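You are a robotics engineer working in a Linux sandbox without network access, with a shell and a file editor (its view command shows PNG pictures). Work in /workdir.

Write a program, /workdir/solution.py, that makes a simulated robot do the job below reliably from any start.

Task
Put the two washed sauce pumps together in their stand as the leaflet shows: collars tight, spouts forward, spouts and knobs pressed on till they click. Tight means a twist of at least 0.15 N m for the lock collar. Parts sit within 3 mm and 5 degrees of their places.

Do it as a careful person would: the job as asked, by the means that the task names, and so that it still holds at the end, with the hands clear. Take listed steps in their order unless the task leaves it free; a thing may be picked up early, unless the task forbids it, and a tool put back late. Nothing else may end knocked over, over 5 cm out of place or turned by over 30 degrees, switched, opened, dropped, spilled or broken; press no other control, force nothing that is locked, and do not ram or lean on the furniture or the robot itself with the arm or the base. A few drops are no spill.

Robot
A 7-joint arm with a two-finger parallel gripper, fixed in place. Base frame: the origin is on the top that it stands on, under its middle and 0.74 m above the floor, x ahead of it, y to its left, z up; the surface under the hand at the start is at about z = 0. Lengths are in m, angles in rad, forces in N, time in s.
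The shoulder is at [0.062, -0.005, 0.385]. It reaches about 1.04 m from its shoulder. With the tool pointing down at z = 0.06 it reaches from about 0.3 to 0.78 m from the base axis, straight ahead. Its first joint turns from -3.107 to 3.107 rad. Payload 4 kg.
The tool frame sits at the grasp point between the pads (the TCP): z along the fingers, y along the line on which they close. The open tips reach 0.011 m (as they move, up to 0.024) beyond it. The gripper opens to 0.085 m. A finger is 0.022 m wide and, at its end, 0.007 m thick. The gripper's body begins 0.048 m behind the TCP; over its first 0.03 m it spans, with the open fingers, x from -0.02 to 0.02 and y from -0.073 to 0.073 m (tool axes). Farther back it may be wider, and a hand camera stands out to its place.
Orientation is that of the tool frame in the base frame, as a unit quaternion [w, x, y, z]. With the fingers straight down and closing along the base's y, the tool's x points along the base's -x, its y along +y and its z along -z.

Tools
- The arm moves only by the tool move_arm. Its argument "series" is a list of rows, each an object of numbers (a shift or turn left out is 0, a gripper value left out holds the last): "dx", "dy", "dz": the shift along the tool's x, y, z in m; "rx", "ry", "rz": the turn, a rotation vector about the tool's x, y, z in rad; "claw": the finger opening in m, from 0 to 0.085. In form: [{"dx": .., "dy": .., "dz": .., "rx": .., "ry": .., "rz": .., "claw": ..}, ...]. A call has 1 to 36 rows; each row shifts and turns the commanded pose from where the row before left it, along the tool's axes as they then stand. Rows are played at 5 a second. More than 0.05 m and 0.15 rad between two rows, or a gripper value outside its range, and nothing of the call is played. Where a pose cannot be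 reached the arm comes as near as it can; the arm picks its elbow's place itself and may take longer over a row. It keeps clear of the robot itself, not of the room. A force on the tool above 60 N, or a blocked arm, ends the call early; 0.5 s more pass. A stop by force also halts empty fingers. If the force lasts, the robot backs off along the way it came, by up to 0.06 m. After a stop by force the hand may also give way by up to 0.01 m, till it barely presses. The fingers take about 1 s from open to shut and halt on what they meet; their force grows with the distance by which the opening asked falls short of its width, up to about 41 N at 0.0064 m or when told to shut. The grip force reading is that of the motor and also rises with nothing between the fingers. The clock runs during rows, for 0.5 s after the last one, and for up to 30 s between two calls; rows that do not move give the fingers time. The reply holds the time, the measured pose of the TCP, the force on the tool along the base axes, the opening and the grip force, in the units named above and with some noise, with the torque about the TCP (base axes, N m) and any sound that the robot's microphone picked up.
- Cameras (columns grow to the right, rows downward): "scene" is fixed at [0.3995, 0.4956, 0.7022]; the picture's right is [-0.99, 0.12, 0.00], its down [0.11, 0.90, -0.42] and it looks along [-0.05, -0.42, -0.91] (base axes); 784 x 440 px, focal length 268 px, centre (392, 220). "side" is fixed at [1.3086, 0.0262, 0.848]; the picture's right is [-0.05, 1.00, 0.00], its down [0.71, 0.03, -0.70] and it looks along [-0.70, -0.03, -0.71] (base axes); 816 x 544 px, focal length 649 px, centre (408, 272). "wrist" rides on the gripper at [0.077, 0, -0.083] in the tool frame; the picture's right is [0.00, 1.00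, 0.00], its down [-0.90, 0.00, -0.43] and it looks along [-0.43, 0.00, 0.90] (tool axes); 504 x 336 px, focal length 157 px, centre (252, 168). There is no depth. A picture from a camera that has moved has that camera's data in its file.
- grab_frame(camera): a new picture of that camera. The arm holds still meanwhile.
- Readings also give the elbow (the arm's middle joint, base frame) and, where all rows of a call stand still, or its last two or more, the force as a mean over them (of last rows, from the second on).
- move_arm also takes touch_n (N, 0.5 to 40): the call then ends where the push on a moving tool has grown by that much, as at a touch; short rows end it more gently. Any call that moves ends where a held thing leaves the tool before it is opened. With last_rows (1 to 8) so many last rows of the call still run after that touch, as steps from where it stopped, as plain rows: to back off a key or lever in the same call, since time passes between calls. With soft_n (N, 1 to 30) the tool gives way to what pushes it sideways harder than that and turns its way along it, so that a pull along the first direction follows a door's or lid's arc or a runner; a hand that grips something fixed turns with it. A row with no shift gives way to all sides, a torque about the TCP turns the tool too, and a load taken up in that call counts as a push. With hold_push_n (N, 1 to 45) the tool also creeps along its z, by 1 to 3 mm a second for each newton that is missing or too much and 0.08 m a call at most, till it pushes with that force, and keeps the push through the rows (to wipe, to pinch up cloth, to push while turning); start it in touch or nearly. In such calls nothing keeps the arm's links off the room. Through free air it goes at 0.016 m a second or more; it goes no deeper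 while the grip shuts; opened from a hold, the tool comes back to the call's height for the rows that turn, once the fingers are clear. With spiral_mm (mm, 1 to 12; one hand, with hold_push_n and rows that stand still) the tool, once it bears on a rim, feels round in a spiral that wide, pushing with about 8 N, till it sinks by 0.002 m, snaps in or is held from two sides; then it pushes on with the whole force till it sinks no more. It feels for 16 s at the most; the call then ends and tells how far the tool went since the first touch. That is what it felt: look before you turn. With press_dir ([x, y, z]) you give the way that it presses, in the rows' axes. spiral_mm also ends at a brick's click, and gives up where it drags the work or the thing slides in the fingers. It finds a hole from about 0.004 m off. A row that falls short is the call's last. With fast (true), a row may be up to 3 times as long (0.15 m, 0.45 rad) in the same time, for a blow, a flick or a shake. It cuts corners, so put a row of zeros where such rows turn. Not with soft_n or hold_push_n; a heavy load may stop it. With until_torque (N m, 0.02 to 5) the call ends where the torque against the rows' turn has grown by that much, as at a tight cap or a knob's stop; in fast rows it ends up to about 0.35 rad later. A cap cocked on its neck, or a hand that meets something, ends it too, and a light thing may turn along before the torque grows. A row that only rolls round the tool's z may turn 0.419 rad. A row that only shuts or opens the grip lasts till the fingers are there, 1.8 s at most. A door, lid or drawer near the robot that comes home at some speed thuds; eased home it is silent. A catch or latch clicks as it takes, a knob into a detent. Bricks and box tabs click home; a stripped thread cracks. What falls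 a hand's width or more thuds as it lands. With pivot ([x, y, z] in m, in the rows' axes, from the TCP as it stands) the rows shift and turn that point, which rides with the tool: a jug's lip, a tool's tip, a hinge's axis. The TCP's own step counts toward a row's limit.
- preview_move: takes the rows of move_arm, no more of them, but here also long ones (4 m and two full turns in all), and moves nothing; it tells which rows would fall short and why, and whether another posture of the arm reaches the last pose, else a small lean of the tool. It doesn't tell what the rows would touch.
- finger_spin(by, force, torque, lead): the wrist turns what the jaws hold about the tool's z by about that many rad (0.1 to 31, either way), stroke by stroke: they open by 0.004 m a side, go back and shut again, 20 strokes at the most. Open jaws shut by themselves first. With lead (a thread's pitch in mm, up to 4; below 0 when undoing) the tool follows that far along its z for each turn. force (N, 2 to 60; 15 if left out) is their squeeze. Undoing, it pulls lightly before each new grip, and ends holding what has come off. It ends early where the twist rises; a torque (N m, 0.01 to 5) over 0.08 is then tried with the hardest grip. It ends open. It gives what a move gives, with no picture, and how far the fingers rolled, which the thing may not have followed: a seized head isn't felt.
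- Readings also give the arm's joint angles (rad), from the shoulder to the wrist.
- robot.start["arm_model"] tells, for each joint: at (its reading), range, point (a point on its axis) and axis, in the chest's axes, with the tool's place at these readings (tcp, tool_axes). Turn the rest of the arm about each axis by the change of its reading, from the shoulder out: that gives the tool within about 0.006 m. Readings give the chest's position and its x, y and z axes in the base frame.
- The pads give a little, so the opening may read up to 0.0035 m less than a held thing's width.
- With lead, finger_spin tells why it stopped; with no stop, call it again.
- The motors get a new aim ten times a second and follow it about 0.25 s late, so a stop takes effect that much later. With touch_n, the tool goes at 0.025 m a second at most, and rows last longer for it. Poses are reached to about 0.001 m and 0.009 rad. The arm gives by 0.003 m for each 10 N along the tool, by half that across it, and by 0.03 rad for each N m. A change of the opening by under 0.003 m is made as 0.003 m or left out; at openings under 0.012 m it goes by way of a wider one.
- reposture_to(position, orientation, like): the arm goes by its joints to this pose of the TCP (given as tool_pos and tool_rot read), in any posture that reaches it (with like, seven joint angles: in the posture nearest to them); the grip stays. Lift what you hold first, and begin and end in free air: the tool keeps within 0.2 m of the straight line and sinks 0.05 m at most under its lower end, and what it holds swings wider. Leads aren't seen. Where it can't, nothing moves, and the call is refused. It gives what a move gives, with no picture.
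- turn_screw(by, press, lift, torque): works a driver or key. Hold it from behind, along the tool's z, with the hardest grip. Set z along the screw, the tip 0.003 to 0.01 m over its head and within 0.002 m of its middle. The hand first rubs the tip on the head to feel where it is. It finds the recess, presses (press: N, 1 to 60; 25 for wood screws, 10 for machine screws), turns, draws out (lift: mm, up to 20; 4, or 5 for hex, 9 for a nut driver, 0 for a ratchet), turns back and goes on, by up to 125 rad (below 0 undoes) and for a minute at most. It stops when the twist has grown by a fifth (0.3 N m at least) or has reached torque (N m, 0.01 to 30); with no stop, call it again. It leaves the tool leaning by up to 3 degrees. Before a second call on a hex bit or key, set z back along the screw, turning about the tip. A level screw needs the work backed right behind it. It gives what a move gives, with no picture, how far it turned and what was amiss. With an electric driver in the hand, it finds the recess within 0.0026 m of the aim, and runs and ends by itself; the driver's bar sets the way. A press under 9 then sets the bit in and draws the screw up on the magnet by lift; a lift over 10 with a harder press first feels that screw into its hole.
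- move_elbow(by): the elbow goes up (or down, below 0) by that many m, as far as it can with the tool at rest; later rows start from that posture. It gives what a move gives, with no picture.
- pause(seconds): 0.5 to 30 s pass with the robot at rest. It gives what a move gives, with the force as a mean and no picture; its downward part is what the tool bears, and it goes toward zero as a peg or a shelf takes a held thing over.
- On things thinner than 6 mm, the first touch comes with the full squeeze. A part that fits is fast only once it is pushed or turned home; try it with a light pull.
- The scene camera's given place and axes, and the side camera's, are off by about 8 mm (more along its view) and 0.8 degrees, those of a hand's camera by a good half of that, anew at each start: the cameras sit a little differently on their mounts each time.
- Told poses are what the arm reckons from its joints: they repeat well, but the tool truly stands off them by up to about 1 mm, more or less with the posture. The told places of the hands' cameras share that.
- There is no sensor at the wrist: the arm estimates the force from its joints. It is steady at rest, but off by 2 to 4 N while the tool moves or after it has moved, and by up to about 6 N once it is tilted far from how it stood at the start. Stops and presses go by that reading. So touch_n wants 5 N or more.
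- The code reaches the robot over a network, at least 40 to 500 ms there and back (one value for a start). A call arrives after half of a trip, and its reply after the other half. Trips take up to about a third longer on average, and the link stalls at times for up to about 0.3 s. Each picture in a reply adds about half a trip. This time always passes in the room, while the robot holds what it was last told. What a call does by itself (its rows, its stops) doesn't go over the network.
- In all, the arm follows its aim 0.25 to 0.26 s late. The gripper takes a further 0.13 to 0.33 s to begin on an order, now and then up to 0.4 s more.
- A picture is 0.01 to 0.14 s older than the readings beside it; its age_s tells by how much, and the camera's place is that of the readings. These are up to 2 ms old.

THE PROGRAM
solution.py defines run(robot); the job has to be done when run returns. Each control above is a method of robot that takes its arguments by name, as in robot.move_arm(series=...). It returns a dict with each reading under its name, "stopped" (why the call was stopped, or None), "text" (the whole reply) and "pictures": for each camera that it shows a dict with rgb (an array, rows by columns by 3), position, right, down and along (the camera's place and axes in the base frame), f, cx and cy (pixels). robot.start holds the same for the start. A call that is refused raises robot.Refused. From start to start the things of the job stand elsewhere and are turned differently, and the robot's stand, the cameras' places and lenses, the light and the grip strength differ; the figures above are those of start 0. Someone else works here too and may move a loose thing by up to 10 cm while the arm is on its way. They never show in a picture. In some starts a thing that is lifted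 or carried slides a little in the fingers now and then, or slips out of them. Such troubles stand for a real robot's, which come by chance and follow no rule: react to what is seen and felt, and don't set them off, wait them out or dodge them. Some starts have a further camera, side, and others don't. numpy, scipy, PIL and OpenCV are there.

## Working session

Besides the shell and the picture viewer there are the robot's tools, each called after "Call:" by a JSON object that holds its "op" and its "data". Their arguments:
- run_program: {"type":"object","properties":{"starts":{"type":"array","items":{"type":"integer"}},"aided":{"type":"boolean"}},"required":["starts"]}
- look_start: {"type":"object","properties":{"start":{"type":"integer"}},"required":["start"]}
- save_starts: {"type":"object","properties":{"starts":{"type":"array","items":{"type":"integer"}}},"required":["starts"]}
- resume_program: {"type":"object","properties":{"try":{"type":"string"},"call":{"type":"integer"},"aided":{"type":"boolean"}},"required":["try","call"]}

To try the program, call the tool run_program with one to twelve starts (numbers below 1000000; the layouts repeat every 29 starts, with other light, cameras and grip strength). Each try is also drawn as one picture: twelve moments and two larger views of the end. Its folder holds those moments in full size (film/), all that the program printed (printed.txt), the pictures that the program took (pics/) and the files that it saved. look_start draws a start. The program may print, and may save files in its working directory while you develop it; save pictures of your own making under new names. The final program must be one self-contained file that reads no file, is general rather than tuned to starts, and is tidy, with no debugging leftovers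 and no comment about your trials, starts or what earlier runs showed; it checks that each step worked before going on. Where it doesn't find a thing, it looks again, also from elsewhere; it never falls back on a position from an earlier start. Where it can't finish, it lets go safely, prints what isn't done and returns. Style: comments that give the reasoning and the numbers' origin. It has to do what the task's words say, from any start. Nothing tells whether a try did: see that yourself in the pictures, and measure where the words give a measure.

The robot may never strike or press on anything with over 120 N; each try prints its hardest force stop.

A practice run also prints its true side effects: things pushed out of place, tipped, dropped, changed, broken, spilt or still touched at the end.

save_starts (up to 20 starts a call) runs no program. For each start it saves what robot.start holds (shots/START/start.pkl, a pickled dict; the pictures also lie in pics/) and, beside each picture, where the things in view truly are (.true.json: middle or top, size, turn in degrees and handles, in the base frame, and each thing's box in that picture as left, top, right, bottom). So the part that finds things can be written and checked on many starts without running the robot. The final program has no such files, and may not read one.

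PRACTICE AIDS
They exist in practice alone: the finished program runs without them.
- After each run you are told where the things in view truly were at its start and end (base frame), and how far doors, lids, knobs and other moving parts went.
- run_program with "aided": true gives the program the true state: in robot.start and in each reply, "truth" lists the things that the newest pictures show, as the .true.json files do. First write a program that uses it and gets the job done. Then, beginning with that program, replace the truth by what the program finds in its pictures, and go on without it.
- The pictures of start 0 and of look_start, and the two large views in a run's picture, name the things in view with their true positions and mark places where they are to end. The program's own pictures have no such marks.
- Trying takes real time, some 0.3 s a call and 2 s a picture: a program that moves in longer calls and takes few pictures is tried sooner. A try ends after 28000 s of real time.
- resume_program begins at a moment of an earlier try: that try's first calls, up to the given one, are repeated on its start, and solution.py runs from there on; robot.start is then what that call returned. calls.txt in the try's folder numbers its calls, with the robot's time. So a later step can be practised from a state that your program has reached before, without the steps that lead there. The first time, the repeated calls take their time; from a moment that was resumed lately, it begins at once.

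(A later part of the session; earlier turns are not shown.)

```bash
cd /workdir && cat src/k_job.py
```

```text
# ---------------------------------------------------------------------------
# The job, in the leaflet's order.
# ---------------------------------------------------------------------------

NECK, NIPPLE = -17, 32
# How each part sits, in mm in the frame of the cover: x, the height of its foot, from how far
# above that it can touch what is there already, its play to each side, and from how far up it
# finds its seat by itself.
FITTINGS = {
    JAR: (0, -18, 39, 2.5, 0),
    COVER: (0, 0, 90, 1.5, 0),
    # No finger fits into the bore: the ball is let go in its mouth, and runs down to its seat.
    BALL: (NECK, 108, 2, 3.0, 0),
    PLUNGER: (NECK, 28, 82, 0.8, 0),
    COLLAR: (NECK, 101, 64, 1.2, 0),
    RING: (NECK, 115, 50, 0.8, 2.5),
    RED_KNOB: (NECK, 157, 8, 0.8, 0),
    YELLOW_KNOB: (NECK, 157, 8, 0.8, 0),
    VALVE: (NIPPLE, 94, 8.7, 1.0, 0),
    SPOUT: (NIPPLE, 95, 21, 0.8, 0),
}
ON_THE_ROD = (COLLAR, RING, RED_KNOB, YELLOW_KNOB)
# The collar goes down by this much on its thread, whose pitch is 2.5 mm.
THREAD = 4 * MM
# Push fits take up to 45 N. The robot stops by itself at 60 N.
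PUSHES = (32, 45, 52)
# What is pushed home while it is still held. A valve is only snug, and doesn't click.
PUSHED_HOME = {SPOUT: PUSHES, VALVE: (18,)}


class Pump:
    """One bay of the stand, and the parts that are mounted in it."""

    def __init__(self, room, stand, y, knob):
        self.room, self.stand, self.knob = room, stand, knob
        self.bay = flat(0, y, 8 * MM)
        self.parts, self.offsets = {}, {}

    def place(self, kind):
        x, z, entry, play, slack = np.array(FITTINGS[kind]) * MM
        if kind is JAR:
            return Place(self.stand, self.bay, entry, play)
        if kind is COVER:
            jar = self.parts[JAR]
            forward = np.pi * (jar.T[:3, 0] @ self.stand.T[:3, 0] < 0)
            return Place(jar, flat(0, 0, -FITTINGS[JAR][1] * MM, forward), entry, play)
        return Place(self.parts[COVER], flat(x, 0, z), entry, play, slack, 4 * MM * (kind is not BALL),
                     self.parts[PLUNGER] if kind in ON_THE_ROD else None, kind is SPOUT)

    def measure(self):
        """Look at the pump after it was touched, which may have shifted it in its bay."""
        room = self.room
        views = [room.snap()]
        point = apply(self.stand.T @ self.bay, EZ * 0.12)
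        with contextlib.suppress(Trouble):
            views.append(room.look_at(point, 0.19, self.stand.T[:3, :3] @ (EZ + 0.5 * EX), views,
                                      self.parts.get(COVER)))
        if COVER in self.parts:
            fit(self.parts[COVER], views, room.others(), spread(3, 0.5, 0.2, 3), COARSE)
        for kind, offset in self.offsets.items():
            self.parts[kind].T = self.parts[COVER].T @ offset
        if PLUNGER in self.parts:
            fit(self.parts[PLUNGER], views, room.others(), spread(0.4, 0.3, 0.7, 1))
        return views

    def accept(self, thing, offset=None):
        """Count a part as mounted; from now on it goes with the cover."""
        offset = self.seat_of(thing) if offset is None else offset
        thing.mounted, self.parts[thing.kind] = True, thing
        if thing.kind is COVER:
            self.offsets[JAR] = inv(offset)
        elif thing.kind is not JAR:
            self.offsets[thing.kind] = offset
            thing.T = self.parts[COVER].T @ offset

    def seat_of(self, thing):
        """Where a mounted thing sits in its host's frame; a spout may still point aside."""
        place = self.place(thing.kind)
        return place.offset @ turn(EZ, yaw_of(inv(place.T) @ thing.T) * (thing.kind is SPOUT))

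    def sits(self, thing):
        """Whether a thing's pose is that of its place. Small parts show their lean poorly, but
        can't lean much without standing high."""
        kind, T = thing.kind, self.place(thing.kind).host.T @ self.seat_of(thing)
        askew = min(gap(T @ like, thing.T)[1] for like in likenesses(kind)) if kind.turns else tilt_of(thing.T)
        allowed = 8 * DEG if kind is SPOUT else max(4 * DEG, 4 * MM / kind.radius)
        return norm(thing.middle - apply(T, kind.middle)) < 5 * MM and askew < allowed

    def lost_within(self, kind, radius):
        """Whether a part of that kind went missing so near over its place."""
        room = self.room
        return (kind in missing_parts(room) and kind in room.lost
                and norm((room.lost[kind] - self.place(kind).T[:3, 3])[:2]) < radius)

    def choose(self, kind):
        """The loose part to take next. One that went missing is looked for first, lest it be in the way."""
        room, place = self.room, self.place(kind)
        if kind in missing_parts(room):
            try:
                hunt(room, kind, [place.T])
            except Trouble:
                if not room.loose(kind) or self.lost_within(kind, 0.05):
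                    raise
        return min(room.loose(kind), key=lambda t: t.failures + norm(t.middle - place.T[:3, 3])
                   - 9 * (distance_between(t, place.host) < 5 * MM))

    def bring(self, kind):
        """Take a loose part of that kind to its place; by way of a rest if no one grip does it."""
        room, place, thing = self.room, self.place(kind), self.choose(kind)
        thing.failures += 1
        for _ in range(5):
            inspect(room, thing)
            if self.sits(thing):
                return thing
            plan = reach_for(room, self.ways(thing, place))
            if plan is None:
                make_room(room, thing)
                continue
            take(room, thing, plan)
            set_down(room, plan.place, plan.release, PUSHED_HOME.get(kind, ()) if plan.wish is place else ())
            if plan.wish is place:
                return thing
            thing.failures = 0
        raise Trouble(f'the {kind.name} could not be brought to its place')

    def ways(self, thing, place):
        """Plans that take a thing to its place, or to a rest on the way there; the easiest first."""
        room, kind = self.room, thing.kind
        yield from itertools.islice(itertools.takewhile(lambda plan: plan.cost < REGRIP + 2,
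                                                        plans(room, thing, [place])), 4)
        if kind is SPOUT:
            # It may also go onto its nipple turned aside, where there is room for any grip.
            aside = [place.after(turn(EZ, angle * DEG), firm=False, beyond=0) for angle in range(-75, 76, 15)]
            ready = vacant(room, thing, peg_places(room) + aside)
        else:
            ready = open_places(room, thing, UPRIGHT)
        ready = list(leading_to(room, thing, ready, [place]))
        # Where the hand can't get at it the right way, it first has to be laid down another way.
        lying = [rest for rest in all_rests(room, thing) if tilt_of(rest.T) > DEG]
        yield from sure_plans(room, thing, [place, *ready, *leading_to(room, thing, lying, ready)])

    def mount(self, kind):
        """Put a part in its place, and see that it is there."""
        room = self.room
        if kind is BALL:
            # One that slipped right over the bore has most likely fallen in.
            return self.check_ball(None if self.lost_within(BALL, 10 * MM) else self.bring(BALL))
        thing = self.bring(kind)
        views, others = self.measure(), room.others(thing)
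        thing.T, thing.views = swivelled(kind, thing.T, views, others), views
        fit(thing, views, others, spread(2, 3, 2, 3), COARSE)
        if not (room.arm.clicked and kind in (SPOUT, self.knob)):
            if belief(thing, views, others) < 0.25:
                room.lose(thing)
                raise Trouble(f'the {kind.name} is not seen in its place')
            if not self.sits(thing):
                raise Trouble(f'the {kind.name} does not sit right')
        self.accept(thing)

    def check_ball(self, ball):
        """The bore is too dark to see into. The ball is in if it isn't seen anywhere round the pump."""
        room, point = self.room, self.place(BALL).T[:3, 3]
        room.things = room.others(ball)
        room.lost.pop(BALL, None)
        views = self.measure()
        stray = find_near(room, BALL, point, views, 0.16)
        room.things.append(stray or Thing(BALL, np.eye(4)))
        if stray:
            raise Trouble('the ball missed the bore')
        self.accept(room.things[-1], flat(NECK * MM, 0, 6 * MM))

    def come_over(self, height, opening):
        """Go to just above an upright pose on the pump's axis, with the fingers' tips at that
        height in the cover's frame; gives the pose."""
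        room = self.room
        point = apply(self.parts[COVER].T, (NECK * MM, 0, height))
        tools = [pose(point, rot(spin * EZ) @ DOWN) for spin in SPINS]
        start = room.arm.chart()
        for tool in sorted(tools, key=lambda T: strain(T) + 0.3 * travel_cost(start, T))[:8]:
            way = room.way_to(backed(tool, BACK_OFF), opening)
            if way and room.arm.can_follow(way + [tool]):
                room.arm.follow(way, opening)
                return tool
        raise Trouble('the hand could not get over the pump')

    def collar_height(self, views):
        """How far the collar stands above where it is tight."""
        collar, cover = self.parts[COLLAR], self.parts[COVER]
        fit(collar, views, self.room.others(), spread(0.5, 3, 0.5, 1), COARSE)
        return (inv(cover.T) @ collar.T)[2, 3] - FITTINGS[COLLAR][1] * MM + THREAD

    def tighten(self):
        """Screw the collar down with twice the twist that counts as tight."""
        room, arm, width = self.room, self.room.arm, COLLAR.holds[0][2]
        # The tips stay 5 mm above the collar's foot, and so clear of the nipple as they go round.
        tool = self.come_over(self.offsets[COLLAR][2, 3] + 5 * MM + tip_reach(width), width + 16 * MM)
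        close_on(room, tool, width)
        for _ in range(2):
            tight = arm.spin(by=15, force=20, torque=0.35, lead=2.5)
            if arm.stop:
                break
        arm.jaws(width + 20 * MM)
        left_at = arm.T
        arm.follow([backed(arm.T, BACK_OFF + 0.01)], stride=0.02)
        high = self.collar_height(self.measure())
        self.offsets[COLLAR] = flat(NECK * MM, 0, FITTINGS[COLLAR][1] * MM - THREAD + max(high, 0) * (high > 2 * MM))
        if tight and high > 2 * MM:
            # It has jammed before its seat: back it off by a turn, to start the thread anew.
            close_on(room, self.come_over((inv(self.parts[COVER].T) @ left_at)[2, 3], width + 16 * MM), width)
            arm.spin(by=-6, force=30, lead=-2.5)
            arm.jaws(width + 16 * MM)
            arm.follow([backed(arm.T, BACK_OFF + 0.01)], stride=0.02)
        if not tight or high > 2 * MM:
            raise Trouble('the collar is not tight on its seat')

    def centre(self):
        """Screwing and pressing drag the pump about in its bay. Slide it back to the middle."""
        room, arm, cover = self.room, self.room.arm, self.parts[COVER]
        home = Place(self.stand, self.bay @ up(-FITTINGS[JAR][1] * MM))
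        for _ in range(2):
            goal = shifted(home.T, EZ * (cover.T[2, 3] - home.T[2, 3]))
            if norm((goal - cover.T)[:2, 3]) < 1.5 * MM and abs(wrap(yaw_of(goal) - yaw_of(cover.T))) < 2 * DEG:
                return
            stay = [Place(cover, np.eye(4), -HOVER, firm=True)]
            plan = reach_for(room, plans(room, cover, stay, 0, along=self.parts[JAR]))
            if plan is None:
                return
            close_on(room, plan.tool, plan.hold[2])
            motion = flat(*goal[:3, 3], yaw_of(goal)) @ inv(flat(*cover.T[:3, 3], yaw_of(cover.T)))
            target = motion @ plan.tool
            # The jar lags by its play under the cover: go a little beyond, and come back.
            beyond = shifted(target, unit((goal - cover.T)[:3, 3]) * 0.7 * MM)
            arm.play([blend(arm.T, beyond, 0.5), beyond, beyond, target])
            arm.settle(target)
            arm.jaws(plan.opening)
            arm.follow([backed(arm.T, BACK_OFF)], stride=0.02)
            cover.T = goal
            self.measure()

    def press_knob(self):
        """The knob takes more force than the pads hold by friction, so the shut tips push it."""
        arm = self.room.arm
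        if not arm.clicked:
            top = self.offsets[self.knob][2, 3] + self.knob.points[:, 2].max()
            tool = self.come_over(top + tip_reach(0), 0.0)
            arm.follow([backed(tool, 8 * MM)], stride=0.02)
            arm.settle(backed(tool, 5 * MM))
            if arm.feel(backed(tool, -6 * MM), 7):
                arm.press(PUSHES)
            arm.follow([backed(tool, BACK_OFF)], stride=0.02)
        if not arm.clicked:
            raise Trouble('the knob did not click')

    def finish_spout(self):
        """Unless the spout went on forward and clicked: take it by its tube, turn it and push."""
        room, arm, spout = self.room, self.room.arm, self.parts[SPOUT]
        place = dataclasses.replace(self.place(SPOUT), entry=-HOVER, play=0)

        def swing(plan):
            axis, angle = pose(place.T[:3, 3]), yaw_of(inv(spout.T) @ place.T)
            return [axis @ turn(EZ, a) @ inv(axis) @ plan.tool for a in np.linspace(0, angle, 10)]

        def free(plan):
            obstacles = room.obstacles(spout)
            return all(np.isfinite(strain(T)) and obstacles.hand_room(T, plan.hold[2]) > MM for T in swing(plan))

        def done():
            return arm.clicked and abs(yaw_of(self.offsets[SPOUT])) < 3.5 * DEG

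        if done():
            return
        plan = reach_for(room, filter(free, itertools.islice(plans(room, spout, [place], 0), 40)))
        if plan is None:
            raise Trouble('no grip on the spout was found')
        try:
            close_on(room, plan.tool, plan.hold[2])
            arm.follow(swing(plan))
            arm.settle(swing(plan)[-1])
            arm.press(PUSHES)
        finally:
            arm.jaws(plan.release)
            arm.follow([backed(arm.T, BACK_OFF)], stride=0.02)
            views = self.measure()
            spout.T, spout.views = swivelled(SPOUT, spout.T, views, room.others(spout)), views
            self.accept(spout)
        if not done():
            raise Trouble('the spout is not forward and clicked on')

    def steps(self):
        """The leaflet's pictures 2 to 10, each as named steps."""
        def mounting(kind):
            return f'{kind.name} in place', functools.partial(self.mount, kind)

        return [[mounting(JAR)], [mounting(COVER)], [mounting(BALL)], [mounting(PLUNGER)],
                [mounting(COLLAR), ('collar tight', self.tighten), ('centred', self.centre)],
                [mounting(RING)], [mounting(self.knob), ('knob pressed on', self.press_knob)],
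                [mounting(VALVE)], [mounting(SPOUT), ('spout forward and pressed on', self.finish_spout)],
                [('centred at the end', self.centre)]]


def clear_round_stand(room, pumps):
    """Once the pumps stand, the hand may not get at a small part right beside them. Such a part
    is laid aside while the stand is still empty."""
    stand, order = pumps[0].stand, list(FITTINGS)
    for thing in room.others():
        if thing.kind in order[2:] and distance_between(thing, stand) < 0.05:
            done = order[:order.index(thing.kind)]
            built = [Thing(kind, stand.T @ pump.bay @ flat(x * MM, 0, (z - FITTINGS[JAR][1]) * MM))
                     for pump in pumps for kind, (x, z, *_) in FITTINGS.items() if kind in done]
            later = easiest_lift(room, thing, [t for t in room.things if t.kind not in done] + built)
            # Where it would only be awkward later, that doesn't call for moving other things now.
            for _ in range(4 * (later > 3)):
                if move_aside(room, thing, all_rests(room, thing)) or np.isfinite(later):
                    break
                make_room(room, thing)


def recover(room, trouble):
    """Leave the hand empty, and out from between things."""
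    arm = room.arm
    if room.held and not isinstance(trouble, Slipped):
        try:
            put_aside(room)
        except Trouble as more:
            trouble = more
    if room.held and not isinstance(trouble, Slipped):
        # No way back: lower it to whatever is beneath.
        with contextlib.suppress(Trouble):
            arm.feel(shifted(arm.T, -EZ * arm.T[2, 3]), 7)
    if room.held:
        thing, room.held = room.held, None
        thing.T = arm.T @ room.in_hand
        room.lose(thing)
    if arm.shut:
        with contextlib.suppress(Trouble):
            arm.jaws(min(max(arm.width + 10 * MM, 0.02), 0.085))
    with contextlib.suppress(Trouble):
        for _ in range(4):
            if room.obstacles().hand_room(arm.T, arm.width) < 10 * MM:
                arm.follow([backed(arm.T, 0.03)], stride=0.02)


def persevere(room, action, tries):
    """Carry out a step, and after trouble start it anew. Gives the last trouble if it never worked."""
    while True:
        try:
            action()
            return None
        except Trouble as trouble:
            recover(room, trouble)
            # A search of the whole bench is thorough; two in vain are enough.
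            tries -= 4 if isinstance(trouble, Missing) else 1
            if tries <= 0:
                return trouble
            print(f'Trying again, as {trouble}.')


def assemble(room, pumps):
    """Do each picture of the leaflet for both pumps. Gives what is left undone."""
    persevere(room, functools.partial(clear_round_stand, room, pumps), 3)
    steps = [(pump, *step) for picture in zip(*(pump.steps() for pump in pumps))
             for pump, some in zip(pumps, picture) for step in some]
    for number, (_, _, action) in enumerate(steps):
        trouble = persevere(room, action, 7)
        if trouble:
            return [f'{name} ({pump.knob.name} pump)' for pump, name, _ in steps[number:]], trouble
    return [], None


def run(robot):
    room = Room(robot)
    undone, trouble = ['all steps'], persevere(room, functools.partial(survey, room), 3)
    if trouble is None:
        stand = room.of(STAND)[0]
        undone, trouble = assemble(room, [Pump(room, stand, room.ketchup, RED_KNOB),
                                          Pump(room, stand, -room.ketchup, YELLOW_KNOB)])
    # Leave the hand open, and higher than anything on the bench.
    with contextlib.suppress(Trouble):
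        here = room.arm.chart()
        room.arm.follow(chart_line(here, at_height(here, max(here[2], 0.36))))
        room.arm.jaws(0.085)
    if undone:
        print(f'Stopped, as {trouble}. Not done: {", ".join(undone)}.')
    else:
        print('Both pumps are assembled.')
```

```bash
cd /workdir && cat dev/trace.py dev/t29.py; cat dev/sum.sh; grep -n "SURROUNDINGS\|PEDESTAL" src/*.py; sed -n '/^SURROUNDINGS/,/^def /p' src/c_models.py | head -60
```

```text
import pickle,time,os,traceback
NAMES={'sauce jar':JAR,'pump cover':COVER,'valve ball':BALL,'pump plunger':PLUNGER,'lock collar':COLLAR,'portion ring':RING,'outlet valve':VALVE,'sauce spout':SPOUT,'ketchup knob':RED_KNOB,'mustard knob':YELLOW_KNOB}
G=dict(t=0,n=0,pic=0,t0=time.time(),truth=None,done=set(),room=None,meta=[],depth=0)
LOG=open('log.txt','w',buffering=1); CALLS=open('moves.txt','w',buffering=1)
def log(*a): print('%4d %4.0f p%d'%(G['n'],G['t'],G['pic']),*a,file=LOG)
def mm(v): return '['+' '.join('%.1f'%x for x in np.asarray(v)*1000)+']'
def lean_(T): return np.arccos(np.clip(-T[2,2],-1,1))/DEG
def show(t):
    o='%s %s y%.0f t%.1f'%(t.kind.name,mm(t.middle),yaw_of(t.T)/DEG,tilt_of(t.T)/DEG)
    c=t.middle
    d=[c-np.array(x['centre']) for x in G['truth'] or [] if NAMES.get(x['name']) is t.kind]
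    return o+(' err'+mm(min(d,key=norm)) if d and min(map(norm,d))<0.03 else '')
class Spy:
    def __init__(s,r): s.r=r; s.start=r.start; s.Refused=r.Refused
    def __getattr__(s,n):
        def f(**k):
            G['n']+=1
            out=getattr(s.r,n)(**k)
            if 't' in out: G['t']=out['t']
            if n=='grab_frame':
                G['pic']+=1; G['truth']=out.get('truth'); room=G['room']
                G['meta'].append(dict(n=G['n'],pic={a:b for a,b in out['pictures']['wrist'].items() if a!='rgb'},png=cv2.imencode('.png',out['pictures']['wrist']['rgb'])[1],tool=room.arm.T,lens=room.arm.lens,width=room.arm.width,mount=room.arm.mount.copy(),truth=G['truth'],
                    things=[(t.kind.name,t.T,t.mounted) for t in room.others()],held=room.held and (room.held.kind.name,room.in_hand)))
            elif n!='preview_move':
                print(G['n'],'%.1f'%G['t'],n,len(k.get('series',())),{a:b for a,b in k.items() if a not in('series','press_dir')} or '',mm(out['tool_pos']),'F',np.round(out['force'],1).tolist(),'w%.1f'%(out['gripper_width']*1000),'e%.2f'%out['elbow'][2],out.get('heard') or '',(out['stopped'] or '')[:70],out.get('fingers rolled',''),file=CALLS)
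                e=out['elbow']
                if e[2]<0.36 and e[2]<G.get('el',9)-0.03: log('ELBOW',mm(e),np.round(out['joint angles'],1))
                G['el']=min(e[2],G.get('el',9)) if e[2]<0.36 else 9
                if out.get('heard'): log('HEARD',out['heard'])
            elif 'would fall short' in out: print(G['n'],'preview',str(out['would fall short'])[:200],file=CALLS)
            return out
        return f
def wrap_(owner,name,after=None,before=None):
    f=owner[name] if isinstance(owner,dict) else getattr(owner,name)
    def g(*a,**k):
        if before: before(*a,**k)
        try: r=f(*a,**k)
        except Trouble as e:
            if not getattr(e,'told',0): log('!!',name,e); e.told=1
            raise
        if after: after(r,*a,**k)
        return r
    owner.__setitem__(name,g) if isinstance(owner,dict) else setattr(owner,name,g)
g_=globals()
def pdesc(p,*a):
    if p is None: return log(' no plan')
    log(' plan %.1f w%.0f lean %.0f/%.0f open %.0f/%.0f -> %s%s'%(p.cost,p.hold[2]*1000,lean_(p.tool),lean_(p.place.T@inv(p.part)@p.tool),p.opening*1000,p.release*1000,p.place.host.kind.name,' rest t%.0f'%(tilt_of(p.place.T)/DEG) if p.place.onward else ''))
wrap_(g_,'inspect',lambda r,room,t:log(' seen',show(t),'b%.2f'%belief(t,t.views,room.others())))
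wrap_(g_,'reach_for',pdesc)
def rdesc(w,start,goal,obs,width,load=None):
    if load and w and G['room'].held: z=[apply(T@load[1],load[0].points)[:,2].min() for T in w]; log(' way',len(w),'foot',[int(1000*z[int(k)]) for k in np.linspace(0,len(z)-1,min(9,len(z)))]) if max(z)>0.2 or len(w)>12 else 0
    if w is None: log(' no way')
wrap_(g_,'route',rdesc)
wrap_(g_,'take',lambda r,room,t,p:log(' took',show(t),'moved',mm(t.middle-apply(p.part,t.kind.middle)),'w%.1f'%(room.arm.width*1000)))
def b_(room,view): G['ih']=room.in_hand
wrap_(g_,'measure_in_hand',lambda r,room,v:log(' inhand',show(room.held),'d',mm(apply(room.in_hand,room.held.kind.middle)-apply(G['ih'],room.held.kind.middle)),np.round(rotvec(room.in_hand[:3,:3]@G['ih'][:3,:3].T)/DEG,1),'s%.2f'%support(v.held,[v],room.others())[0]),b_)
wrap_(g_,'take_aim',lambda r,room,p:log(' aim mouth',mm((r[0]@room.in_hand-p.T)[:3,3]),'seat',mm((r[1]@room.in_hand-p.T)[:3,3])))
wrap_(g_,'work_in',lambda r,room,p,m,s:log(' short %.1f'%(r*1000),'off',mm((room.arm.T-s)[:2,3])))
wrap_(g_,'recover',None,lambda room,t:log('RECOVER',t))
wrap_(g_,'hunt',lambda r,room,k,h:log(' hunted',[show(t) for t in room.loose(k)]))
wrap_(g_,'make_room',None,lambda room,t:log('MAKE ROOM'))
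wrap_(Pump,'measure',lambda r,p:log(' measured',*[show(p.parts[k])+' off'+mm(apply(inv(p.stand.T@p.bay),p.parts[k].T[:3,3])[:2]) for k in (COVER,) if k in p.parts]))
wrap_(Pump,'accept',None,lambda p,t,o=None:log(' accept',show(t),'rel',mm(apply(inv(p.place(t.kind).T),t.T[:3,3])),'%.1f'%(yaw_of(inv(p.place(t.kind).T)@t.T)/DEG) if t.kind.turns else '','b%.2f'%belief(t,t.views,p.room.others(t)) if t.views else ''))
wrap_(Pump,'collar_height',lambda r,*a:log(' collar high %.1f'%(r*1000)))
ALL={k.name:k for k in list(KIT)+[STAND,LEAFLET,PEDESTAL,JAR_MAT,PARTS_MAT,BLUE_MAT,SURROUNDINGS]}
class Pk(pickle.Pickler):
    def persistent_id(s,o): return ('k',o.name) if isinstance(o,Kind) else ('r',0) if isinstance(o,Spy) else ('v',0) if isinstance(o,View) else None
class Upk(pickle.Unpickler):
    def persistent_load(s,p): return ALL[p[1]] if p[0]=='k' else G['robot'] if p[0]=='r' else None
def dump(room,action,tries):
    if 'pumps' not in G: return
    name=getattr(action,'func',action).__name__+' '+' '.join(a.name for a in getattr(action,'args',()) if isinstance(a,Kind))
    log('==',name,'real %.0f'%(time.time()-G['t0']))
    os.makedirs('state',exist_ok=True)
    st=dict(things=[(id(t),t.kind,t.T,t.mounted,t.level) for t in room.things],mount=room.arm.mount,pumps=[(id(p.stand),p.bay,p.knob,{k:id(t) for k,t in p.parts.items()},p.offsets,set(G['done'])) for p in G['pumps']])
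    Pk(open('state/%d.pkl'%G['n'],'wb')).dump(st)
wrap_(g_,'persevere',None,dump)
def before_asm(room,pumps): G['pumps']=pumps; log('survey',[k.name for k in missing_parts(room)],mm(room.arm.mount[:3]))
wrap_(g_,'assemble',None,before_asm)
room_init=Room.__init__
def init(s,r): room_init(s,r); G['room']=s
Room.__init__=init
steps0=Pump.steps
def steps(p):
    def noted(name,action):
        def f(): action(); G['done'].add((p.knob.name,name))
        f.__name__=name+' '+p.knob.name[:3]; return f
    return [[(n,noted(n,a)) for n,a in some if (p.knob.name,n) not in G.get('skip',())] for some in steps0(p)]
Pump.steps=steps
real_run=run
RESUME=None
def run(robot):
    robot=G['robot']=Spy(robot)
    try:
        if RESUME:
            st=Upk(open(RESUME,'rb')).load(); room=Room(robot); room.floor=0; room.arm.mount[:]=st['mount']; by={}
            for i,k,T,m,l in st['things']: by[i]=Thing(k,T); by[i].mounted,by[i].level=m,l
            room.things=list(by.values()); pumps=[]
            for s,bay,knob,parts,offs,done in st['pumps']:
                p=Pump(room,by[s],bay[1,3],knob); p.parts={k:by[i] for k,i in parts.items()}; p.offsets=offs; pumps.append(p); G['skip']=G.get('skip',set())|{d if isinstance(d,tuple) else (knob.name,d) for d in done}
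            G['done']|=G['skip']; print(assemble(room,pumps))
        else: real_run(robot)
    except Exception: traceback.print_exc(file=LOG); raise
    finally: pickle.dump(G['meta'],open('meta.pkl','wb')); log('end real %.0f'%(time.time()-G['t0']))
from dbg import *
from vlib import *
R=Run('029_start155'); T=R.M[84]['tool'].copy(); F=[t for t in R.things(85) if t.kind is STAND][0].T
T[:3,3]=(0.5418,-0.0545,0.174)
w=T[:3,3]-HAND_LENGTH*T[:3,2]; print('wrist',w,apply(inv(F),w),norm(w-SHOULDER))
d=w-SHOULDER; far=norm(d); a=(UPPER_ARM**2+far**2-FOREARM**2)/(2*far); r=np.sqrt(UPPER_ARM**2-a*a)
u=unit(np.cross(EZ,d)); v=np.cross(unit(d),u)
for s in np.arange(-90,91,10):
    e=SHOULDER+a*unit(d)+r*(np.cos(s*DEG)*v+np.sin(s*DEG)*u); print(s,np.round(e,3),np.round(apply(inv(F),e),3),'bend %.2f'%np.arccos(unit(w-e)@T[:3,2]))
print(strain(T))
st=load_start(0); print(st['arm_model'])
#!/bin/bash
for d in "$@"; do echo "#### $d"; grep -v "inhand\|aim mouth\|measured\| way\|took" $d/log.txt | awk '/!!|RECOV|ELBOW|end|MAKE|hunted|Trace|Error/ || (/HEARD/ && !/snap/) || (/plan/ && $5>7) || (/short/ && ($5>3||$5<-3)) || (/seen/ && substr($NF,2)<0.47) || /survey/' | cut -c1-170 | head -${N:-40}; done
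src/c_models.py:246:STAND, LEAFLET, PEDESTAL = make_stand(), make_leaflet(), make_pedestal()
src/c_models.py:248:BLUE_MAT, SURROUNDINGS = make_blue_mat(), make_surroundings()
src/g_find.py:159:    return [Thing(SURROUNDINGS, stand.T)] + [mat] * (paint(mat, views, [], 'blue') > 0.25)
src/g_find.py:327:            if other.kind not in (LEAFLET, PEDESTAL):
src/g_find.py:329:            if len(P) and other.kind not in (*MAT_PLACES, SURROUNDINGS, COVER if ground > 0.05 else None):
src/h_survey.py:69:    room.things, room.floor = [Thing(PEDESTAL, np.eye(4))], 0.285
```

```bash
cd /workdir && cat src/h_survey.py; sed -n 225,299p src/c_models.py
```

```text
# ---------------------------------------------------------------------------
# The survey: one look over the whole bench.
# ---------------------------------------------------------------------------

# The patch of the table that the job takes up, in the stand's frame.
BENCH = (-0.33, -0.56), (0.27, 0.58)


def locate_bench(room):
    """The stand's frame, roughly: from the first pictures, or else by looking round."""
    arm = room.arm
    views = [View(picture, told_pose(picture), np.zeros(6), *((arm.T, arm.width) if name == 'wrist' else ()))
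             for name, picture in arm.robot.start['pictures'].items()]
    arm.follow([shifted(arm.T, EZ * max(0.34 - arm.T[2, 3], 0.01))], 0.085)
    for bearing in (0, 45, -45, 90, -90, None):
        frame, share = find_bench(views)
        if share > 0.3:
            return frame
        if bearing is not None:
            views.append(room.look_at(rot(bearing * DEG * EZ) @ EX * 0.5, 0.45))
    raise Trouble('the two green mats were not found')


def look_over(room, frame, distance):
    """Two rows of pictures, a fifth of a metre apart, so that each spot shows in several."""
    ys = np.linspace(-0.42, 0.42, 5) * (-1 if apply(inv(frame), room.arm.T[:3, 3])[1] > 0 else 1)
    stops = [(0.08, y, EX) for y in ys] + [(-0.13, y, EY * np.sign(y + 0.01)) for y in ys[::-1]]
    views = []
    for x, y, lean in stops:
        with contextlib.suppress(Trouble):
            views.append(room.look_at(apply(frame, (x, y, 0)), distance, frame[:3, :3] @ (EZ + 0.35 * lean)))
    return views


def missing_parts(room):
    return {kind: count - len(room.of(kind)) for kind, count in KIT.items() if len(room.of(kind)) < count}


def search_bench(room, frame, views, fallen=False):
    """Add the parts that are still missing, where these pictures show them."""
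    sweep = Sweep(views, frame, *BENCH, 3 * MM)
    room.things += find_parts(sweep, room.others(), missing_parts(room), fallen)


def read_labels(stand, views):
    """Turn the stand's frame to face the way that its labels do; gives the y of the bay with the
    red label. The labels are 80 by 20 mm, halfway up the bays' front walls."""
    def share(colour, x, y):
        P = apply(stand.T, [(x * 63.5 * MM, (y * BAY_PITCH / 2 + along) * MM, z * MM)
                            for along in range(-24, 25, 4) for z in range(18, 35, 4)])
        shown = [(view, P[view.shows(P, [stand])]) for view in views]
        return max([view.at(view.mask(colour), view.project(Q)[None]).mean() for view, Q in shown
                    if len(Q) > 20], default=0)

    readings = {(x, y): share('red', x, y) + max(share('yellow', x, -y), share('orange', x, -y))
                for x in (1, -1) for y in (1, -1)}
    x, y = max(readings, key=readings.get)
    if readings[x, y] < 0.25:
        return None
    stand.T = stand.T @ turn(EZ, np.pi * (x < 0))
    return x * y * BAY_PITCH / 2 * MM


def survey(room):
    """Find everything, and which bay is for ketchup."""
    # Until the things are known, the hand keeps above the tallest, the leaflet (0.27 m).
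    room.things, room.floor = [Thing(PEDESTAL, np.eye(4))], 0.285
    frame = locate_bench(room)
    views = look_over(room, frame, 0.39)
    find_pads(views)
    fixtures = find_fixtures(views, frame, room.arm.mount)
    if min(support(thing, views, fixtures)[0] for thing in fixtures) < 0.33:
        views += look_over(room, fixtures[0].T, 0.45)
        fixtures = find_fixtures(views, frame, room.arm.mount)
    stand = fixtures[0]
    room.things += fixtures + find_neighbours(views, stand)
    search_bench(room, stand.T, views)
    # A part that wasn't found may be in the way; a jar or a plunger is up to 0.15 m high.
    room.floor = 0.15 * bool(missing_parts(room))
    # Near pictures with the hand turned all round lay bare how the camera is mounted.
    start = room.arm.chart()
    rolls = np.array([60, 140, 220, 300])[::1 if start[3] < np.pi else -1] * DEG
    bearing = to_chart(pose(stand.middle, DOWN))[1]
    near = []
    for roll in rolls:
        side = rot((bearing + roll) * EZ) @ -EX
        near.append(room.look_at(stand.middle, 0.19, EZ + 0.4 * side, target=stand, side=side))
    near.append(room.look_at(stand.middle, 0.22, stand.T[:3, :3] @ (EZ + EX), target=stand))
    level = fixtures[:3] + [t for t in room.things if t.kind in (COLLAR, RING) and tilt_of(t.T) < DEG]
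    for thing in level:
        thing.views = views + near
    calibrate(room.arm.mount, level, room.things, COARSE + (1.5, 1.5))
    ketchup = read_labels(stand, near)
    if ketchup is None:
        near.append(room.look_at(stand.middle, 0.22, stand.T[:3, :3] @ (EZ - EX), target=stand))
        ketchup = read_labels(stand, near + views)
    if ketchup is None:
        raise Trouble("the stand's labels could not be read")
    if missing_parts(room):
        search_bench(room, stand.T, look_over(room, stand.T, 0.28))
    room.ketchup, room.floor = ketchup, 0.0
def make_leaflet():
    """The board in its own plane: x goes down along it to its foot, z out of its print."""
    k = Kind('leaflet', 6)
    k.frame(-298, 0, -210, 210, 0)
    k.box(-298, 0, -210, 210, -4, 0)
    return k.finish(8)


def make_pedestal():
    """The robot's own foot, plate, column and camera post, in the base frame."""
    k = Kind('pedestal', 6)
    k.rod((0, 0, 0), (0, 0, 50), 142)
    k.box(-110, 125, -134, 221, 50, 92)
    k.rod((60, 0, 92), (60, 0, 440), 58)
    k.rod((-55, 190, 92), (-55, 190, 700), 45)
    return k.finish(12)


JAR, COVER, BALL, PLUNGER = make_jar(), make_cover(), make_ball(), make_plunger()
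COLLAR, RING, VALVE, SPOUT = make_collar(), make_ring(), make_valve(), make_spout()
RED_KNOB, YELLOW_KNOB = make_knob('red'), make_knob('yellow')
STAND, LEAFLET, PEDESTAL = make_stand(), make_leaflet(), make_pedestal()
JAR_MAT, PARTS_MAT = make_mat('jar mat'), make_mat('parts mat')
BLUE_MAT, SURROUNDINGS = make_blue_mat(), make_surroundings()
SEATS = {PLUNGER: PLUNGER_HOLDERS, SPOUT: SPOUT_PEGS}
# The parts of the set, those first that are the hardest to mistake.
KIT = {RED_KNOB: 1, YELLOW_KNOB: 1, BALL: 2, VALVE: 2, COVER: 2, JAR: 2, COLLAR: 2, PLUNGER: 2,
       SPOUT: 2, RING: 2}


def tip_reach(width):
    """How far the tips stand beyond the TCP: each finger swings on a link of 57.5 mm."""
    return np.sqrt((57.5 * MM) ** 2 - (width / 2 - 5.5 * MM) ** 2) - 33 * MM


def make_pads():
    """The edges of the wide open fingers' pads that the hand's camera sees, in the tool frame.
    A pad is a grey block with round corners, faced with 1.3 mm of black rubber."""
    k, tip = Kind('pads', 2), tip_reach(85 * MM) / MM
    for s in (-1, 1):
        face, block, back = 42.5 * s, 43.8 * s, 49.8 * s
        k.line((6, face, tip), (-6, face, tip), -s * EY)
        k.line((-11, face, tip - 6), (-11, face, tip - 35), -s * EY)
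        k.line((10.1, block, tip - 2.1), (10.1, back - s, tip - 2.1), EZ)
        k.line((11, block, tip - 5), (11, block, tip - 35), s * EY)
        k.line((11, back, tip - 14), (11, back, tip - 35), -s * EY)
        k.line((11, block + s, tip - 37.3), (11, back - s, tip - 37.3), EZ)
    k.middle = np.zeros(3)
    return k


PADS = make_pads()


@functools.lru_cache(maxsize=None)
def hand(width_mm):
    """The gripper and the wrist in the tool frame. All but the fingers has 3 mm to spare."""
    k, h, tip = Shape(), width_mm / 2, tip_reach(width_mm * MM) / MM
    for s in (-1, 1):
        k.box(-11, 11, *sorted((s * h, s * (h + 7))), tip - 38, tip)
        k.box(-11, 11, *sorted((s * (h + 6), s * (h + 13))), tip - 45, tip - 5)
        k.box(-16, 16, *sorted((s * (h + 10), s * (h + 25))), tip - 50, tip - 27)
        k.box(-20, 20, *sorted((s * (h + 4), s * (h + 39))), -70, tip - 36)
    wide = max(69, h + 37)
    k.box(-23, 23, -wide, wide, -98, -44)
    k.rod((0, 0, -92), (0, 0, -200), 47)
    k.rod((0, 0, -200), (0, 0, -360), 58)
    k.box(-61, -30, -25, 25, -122, -79)
    k.box(40, 81, -49, 49, -175, -129)
    # The camera's own housing comes last: it blocks, but it hides nothing from the camera.
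    k.box(30, 101, -16, 16, -130, -79)
    k.corners = k.cloud(40)
    k.seen = Shape()
    k.seen.boxes = k.boxes[:9]
    return k
```

```bash
cd /workdir && ls runs/029_start155 runs/029_start155/pics | head -30; sed -n 500,506p runs/029_start155/calls.txt | cut -c1-400; sed -n '/^def make_blue_mat/,/^def make_leaflet/p' src/c_models.py; sed -n 140,162p src/g_find.py; grep -n "^49[0-9] \|^50[0-9] " runs/029_start155/moves.txt
```

```text
runs/029_start155:
calls.txt
film
film.png
log.txt
meta.pkl
moves.txt
pics
printed.txt
solution.py
state

runs/029_start155/pics:
000_scene.json
000_scene.png
000_side.json
000_side.png
000_wrist.json
000_wrist.png
006_wrist.json
006_wrist.png
011_wrist.json
011_wrist.png
015_wrist.json
015_wrist.png
020_wrist.json
020_wrist.png
025_wrist.json
025_wrist.png
030_wrist.json
500 903.1 s move_arm
501 904.1 s move_arm
502 908.1 s move_arm
503 909.4 s move_arm
504 910.9 s move_arm
505 912.2 s move_arm
506 912.6 s preview_move
def make_blue_mat():
    """The nearest thing of the job next door: a mat with eight jets and caps standing on it."""
    k = Kind('blue mat', 5, 1, colour='blue')
    k.frame(-124, 124, -62, 62, 6, shade=1, corner=3)
    k.box(-124, 124, -62, 62, 0, 6)
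    for x, y in itertools.product((-93, -31, 31, 93), (-31, 31)):
        k.rod((x, y, 6), (x, y, 35), 14 if x == -93 else 11)
    return k.finish(6)


def make_surroundings():
    """What the hand keeps out of at both ends of the bench, in the stand's frame: the rest of
    the job next door with its leaflet, and the trolley with its tumblers."""
    k = Kind('surroundings', 6)
    k.box(-320, -40, -900, -630, 0, 120)
    k.box(-520, -320, -900, -620, 0, 280)
    k.box(-500, 60, 620, 900, 0, 200)
    return k.finish(25)


def make_leaflet():
    sweep = Sweep(views, fixtures[0].T, (-0.55, -0.45), (0, 0.45), 4 * MM)
    behind, leaning = sweep.only_near(-0.24, 0, 0.16), up(6 * MM) @ turn(EY, 59 * DEG)
    guesses = [guess for heading in headings for guess in sweep.best(LEAFLET, leaning, [heading], 3, behind)]
    boards = []
    for _, T in sorted(guesses, key=lambda guess: -guess[0])[:30]:
        plane = Sweep(views, T, (-0.32, -0.36), (0.02, 0.36), 4 * MM)
        boards += plane.best(LEAFLET, np.eye(4), [0], 1, np.where(np.abs(plane.x) < 5 * MM, 0, -5))
    boards = [Thing(LEAFLET, T, views) for _, T in sorted(boards, key=lambda board: -board[0])[:6]]
    for board in boards:
        fit(board, views, fixtures, spread(20, 2, 1, 3), (6, 6) + COARSE)
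    return fixtures + [max(boards, key=lambda board: support(board, views, fixtures)[0])]


def find_neighbours(views, stand):
    """What stands round the job and must not be touched."""
    sweep = Sweep(views, stand.T, (-0.45, -0.75), (0.1, -0.35), 4 * MM)
    blue = cv2.blur(sweep.colour('blue', MAT_TOP), (60, 30))
    mat = Thing(BLUE_MAT, sweep.best(BLUE_MAT, np.eye(4), np.arange(-9, 10, 1.5) * DEG, 1, 2 * blue)[0][1])
    fit(mat, views, [], spread(5, 0.1, 0.1, 2), COARSE)
    return [Thing(SURROUNDINGS, stand.T)] + [mat] * (paint(mat, views, [], 'blue') > 0.25)


def ground_under(P, things, margin=0.0):
342:490 887.8 move_arm 1  [340.7 -2.2 28.6] F [-0.6, 1.0, 1.2] w45.6 e0.61   
343:491 888.8 move_arm 1  [341.1 -1.9 28.5] F [-1.0, 1.0, 0.8] w45.6 e0.61   
344:492 889.8 move_arm 1  [340.0 -2.9 27.1] F [-0.2, 1.3, 1.1] w45.6 e0.61   
345:493 891.6 move_arm 1  [340.2 -2.7 27.0] F [-0.3, 0.9, 1.0] w23.2 e0.61   
346:494 893.4 move_arm 5  [340.6 -2.7 72.6] F [-0.7, 1.3, -1.7] w23.2 e0.65   
347:495 897.7 move_arm 16  [557.3 -55.9 249.4] F [-3.0, 1.0, 1.9] w23.2 e0.57   
348:496 899.0 pause 0 {'seconds': 0.5} [557.3 -55.6 249.4] F [-2.9, 1.0, 2.0] w23.2 e0.57   
349:498 901.1 move_arm 4  [556.6 -57.0 216.1] F [-1.5, 1.0, 0.9] w23.2 e0.54   
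350:499 902.1 move_arm 1  [557.3 -57.8 218.0] F [-1.4, 1.3, -0.1] w23.2 e0.54   
351:500 903.1 move_arm 1  [556.5 -57.1 217.8] F [-1.3, 1.0, -0.4] w23.2 e0.54   
352:501 904.1 move_arm 1  [557.6 -56.5 216.7] F [-1.6, 1.1, -0.5] w23.2 e0.54   
353:502 908.1 move_arm 15 {'touch_n': 7} [557.8 -57.0 163.3] F [-1.7, 0.9, 3.0] w23.2 e0.48  stopped in row 15: the force on the tool changed by as much as was ask 
354:503 909.4 move_arm 1  [557.8 -57.0 163.3] F [-1.7, 1.1, 2.5] w36.0 e0.48   
355:504 910.9 move_arm 5  [541.8 -54.5 174.0] F [-1.9, 0.4, 0.7] w36.0 e0.49  stopped in row 4: the arm was blocked (upper arm on something outside) 
356:505 912.2 move_arm 4  [536.6 -44.5 178.3] F [-1.3, -1.5, 0.2] w36.5 e0.49  stopped in row 3: the arm was blocked (upper arm on something outside) 
357:507 916.0 move_arm 13  [555.8 -75.2 221.1] F [-1.4, 0.4, 1.0] w36.0 e0.70   
358:508 917.3 pause 0 {'seconds': 0.5} [555.8 -75.1 221.5] F [-1.5, 0.4, 1.1] w36.0 e0.70   
```

```bash
cd /workdir; cat dev/dbg.py
```

```text
from sol import *
from vlib import montage,truth,load_start
import pickle,glob,json
from PIL import Image
def crop(v,things=(),X=None,rad=0.06,out=300,others=(),hand_too=False):
    h_,w_=v.image.shape[:2]
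    if X is None: s=out/h_; o0=np.zeros(2); size=(int(w_*s),out)
    else:
        u=v.project(np.array(X)); h=rad*v.f/max(apply(inv(v.T),X)[2],0.02); s=out/(2*h); o0=u-h; size=(out,out)
    src=v.image*(0.5+0.5*v.clear()[...,None]) if hand_too else v.image
    im=cv2.warpAffine(src,np.array([[s,0,-o0[0]*s],[0,s,-o0[1]*s]]),size,flags=cv2.INTER_CUBIC).clip(0,255).astype(np.uint8)
    for t in things:
        for tr in traces(t,[v],others):
            tr.locate()
            for p in (tr.pixels-o0)*s: cv2.circle(im,(int(p[0]*16),int(p[1]*16)),12,(255,0,255),-1,cv2.LINE_AA,4)
    return im
def tpose(st): return pose(st['tool_pos'],Rotation.from_quat(np.roll(st['tool_rot'],-1)).as_matrix())
N=pose((0.077,0,-0.083),np.array([[0,1,0],[-0.9027,0,-0.4303],[-0.4303,0,0.9027]]).T)
def old_views(run,mount):
    S=pickle.load(open(f'/workdir/runs/{run}/shots.pkl','rb'))
    return [View(s['pictures']['wrist'],mount,tpose(s['state']),s['state']['gripper_width']) if 'wrist' in s['pictures'] else None for s in S],S
def show(t): return '%s %s yaw %.1f tilt %.1f'%(t.kind.name,np.round(t.middle*1000,1),yaw_of(t.T)/DEG,tilt_of(t.T)/DEG)

def survey_log(run,mount=None):
    """views of a Spy log"""
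    s,l=pickle.load(open(f'/workdir/runs/{run}/log.pkl','rb'))
    mount=np.zeros(6) if mount is None else mount
    st=s; V=[]; tr=[]
    for n,k,o in l:
        if 'tool_pos' in o and n!='preview_move': st=o
        if n=='grab_frame' and 'wrist' in o['pictures']:
            V.append(View(o['pictures']['wrist'],tpose(st)@N,mount,tpose(st),st['gripper_width'])); tr.append(o.get('truth'))
    return s,V,tr
KINDS={k.name:k for k in list(KIT)+[STAND,LEAFLET,PEDESTAL,JAR_MAT,PARTS_MAT,BLUE_MAT,SURROUNDINGS]}
def scene(st):
    return [Thing(KINDS[n],T) for n,T in pickle.load(open('/workdir/dev/scenes.pkl','rb'))[st]]
np.set_printoptions(suppress=True,linewidth=200)
class Run:
    """pictures of a traced run; numbers as in log.txt (p1 = first)"""
    def __init__(s,name): s.dir=glob.glob(f'/workdir/runs/{name}*')[0]; s.M=pickle.load(open(s.dir+'/meta.pkl','rb'))
    def view(s,p,mount=None):
        m=s.M[p-1]; v=View(dict(m['pic'],rgb=cv2.imdecode(m['png'],1)),m['tool']@m.get('lens',N),m['mount'] if mount is None else mount,m['tool'],m['width'])
        if m['held']: v.held=Thing(KINDS[m['held'][0]],m['tool']@m['held'][1])
        return v
    def things(s,p):
        out=[]
        for n,T,mo in s.M[p-1]['things']: out.append(Thing(KINDS[n],T)); out[-1].mounted=mo
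        return out
    def truth(s,p,name=''): return [(t['name'],t['centre'],t.get('turn')) for t in s.M[p-1]['truth'] or [] if name in t['name']]
    def sheet(s,ps,path='/tmp/a.png',cols=3,out=336,X=None,rad=0.06,at=None,draw=True):
        ims=[]
        for p in ps:
            v=s.view(p); T=s.things(at or p)
            ims.append(crop(v,[t for t in T if t.kind in KIT or t.kind is STAND]*draw+[v.held]*bool(v.held and draw),X,rad,out,T))
        montage(ims,cols,path,labels=[str(p) for p in ps])
```

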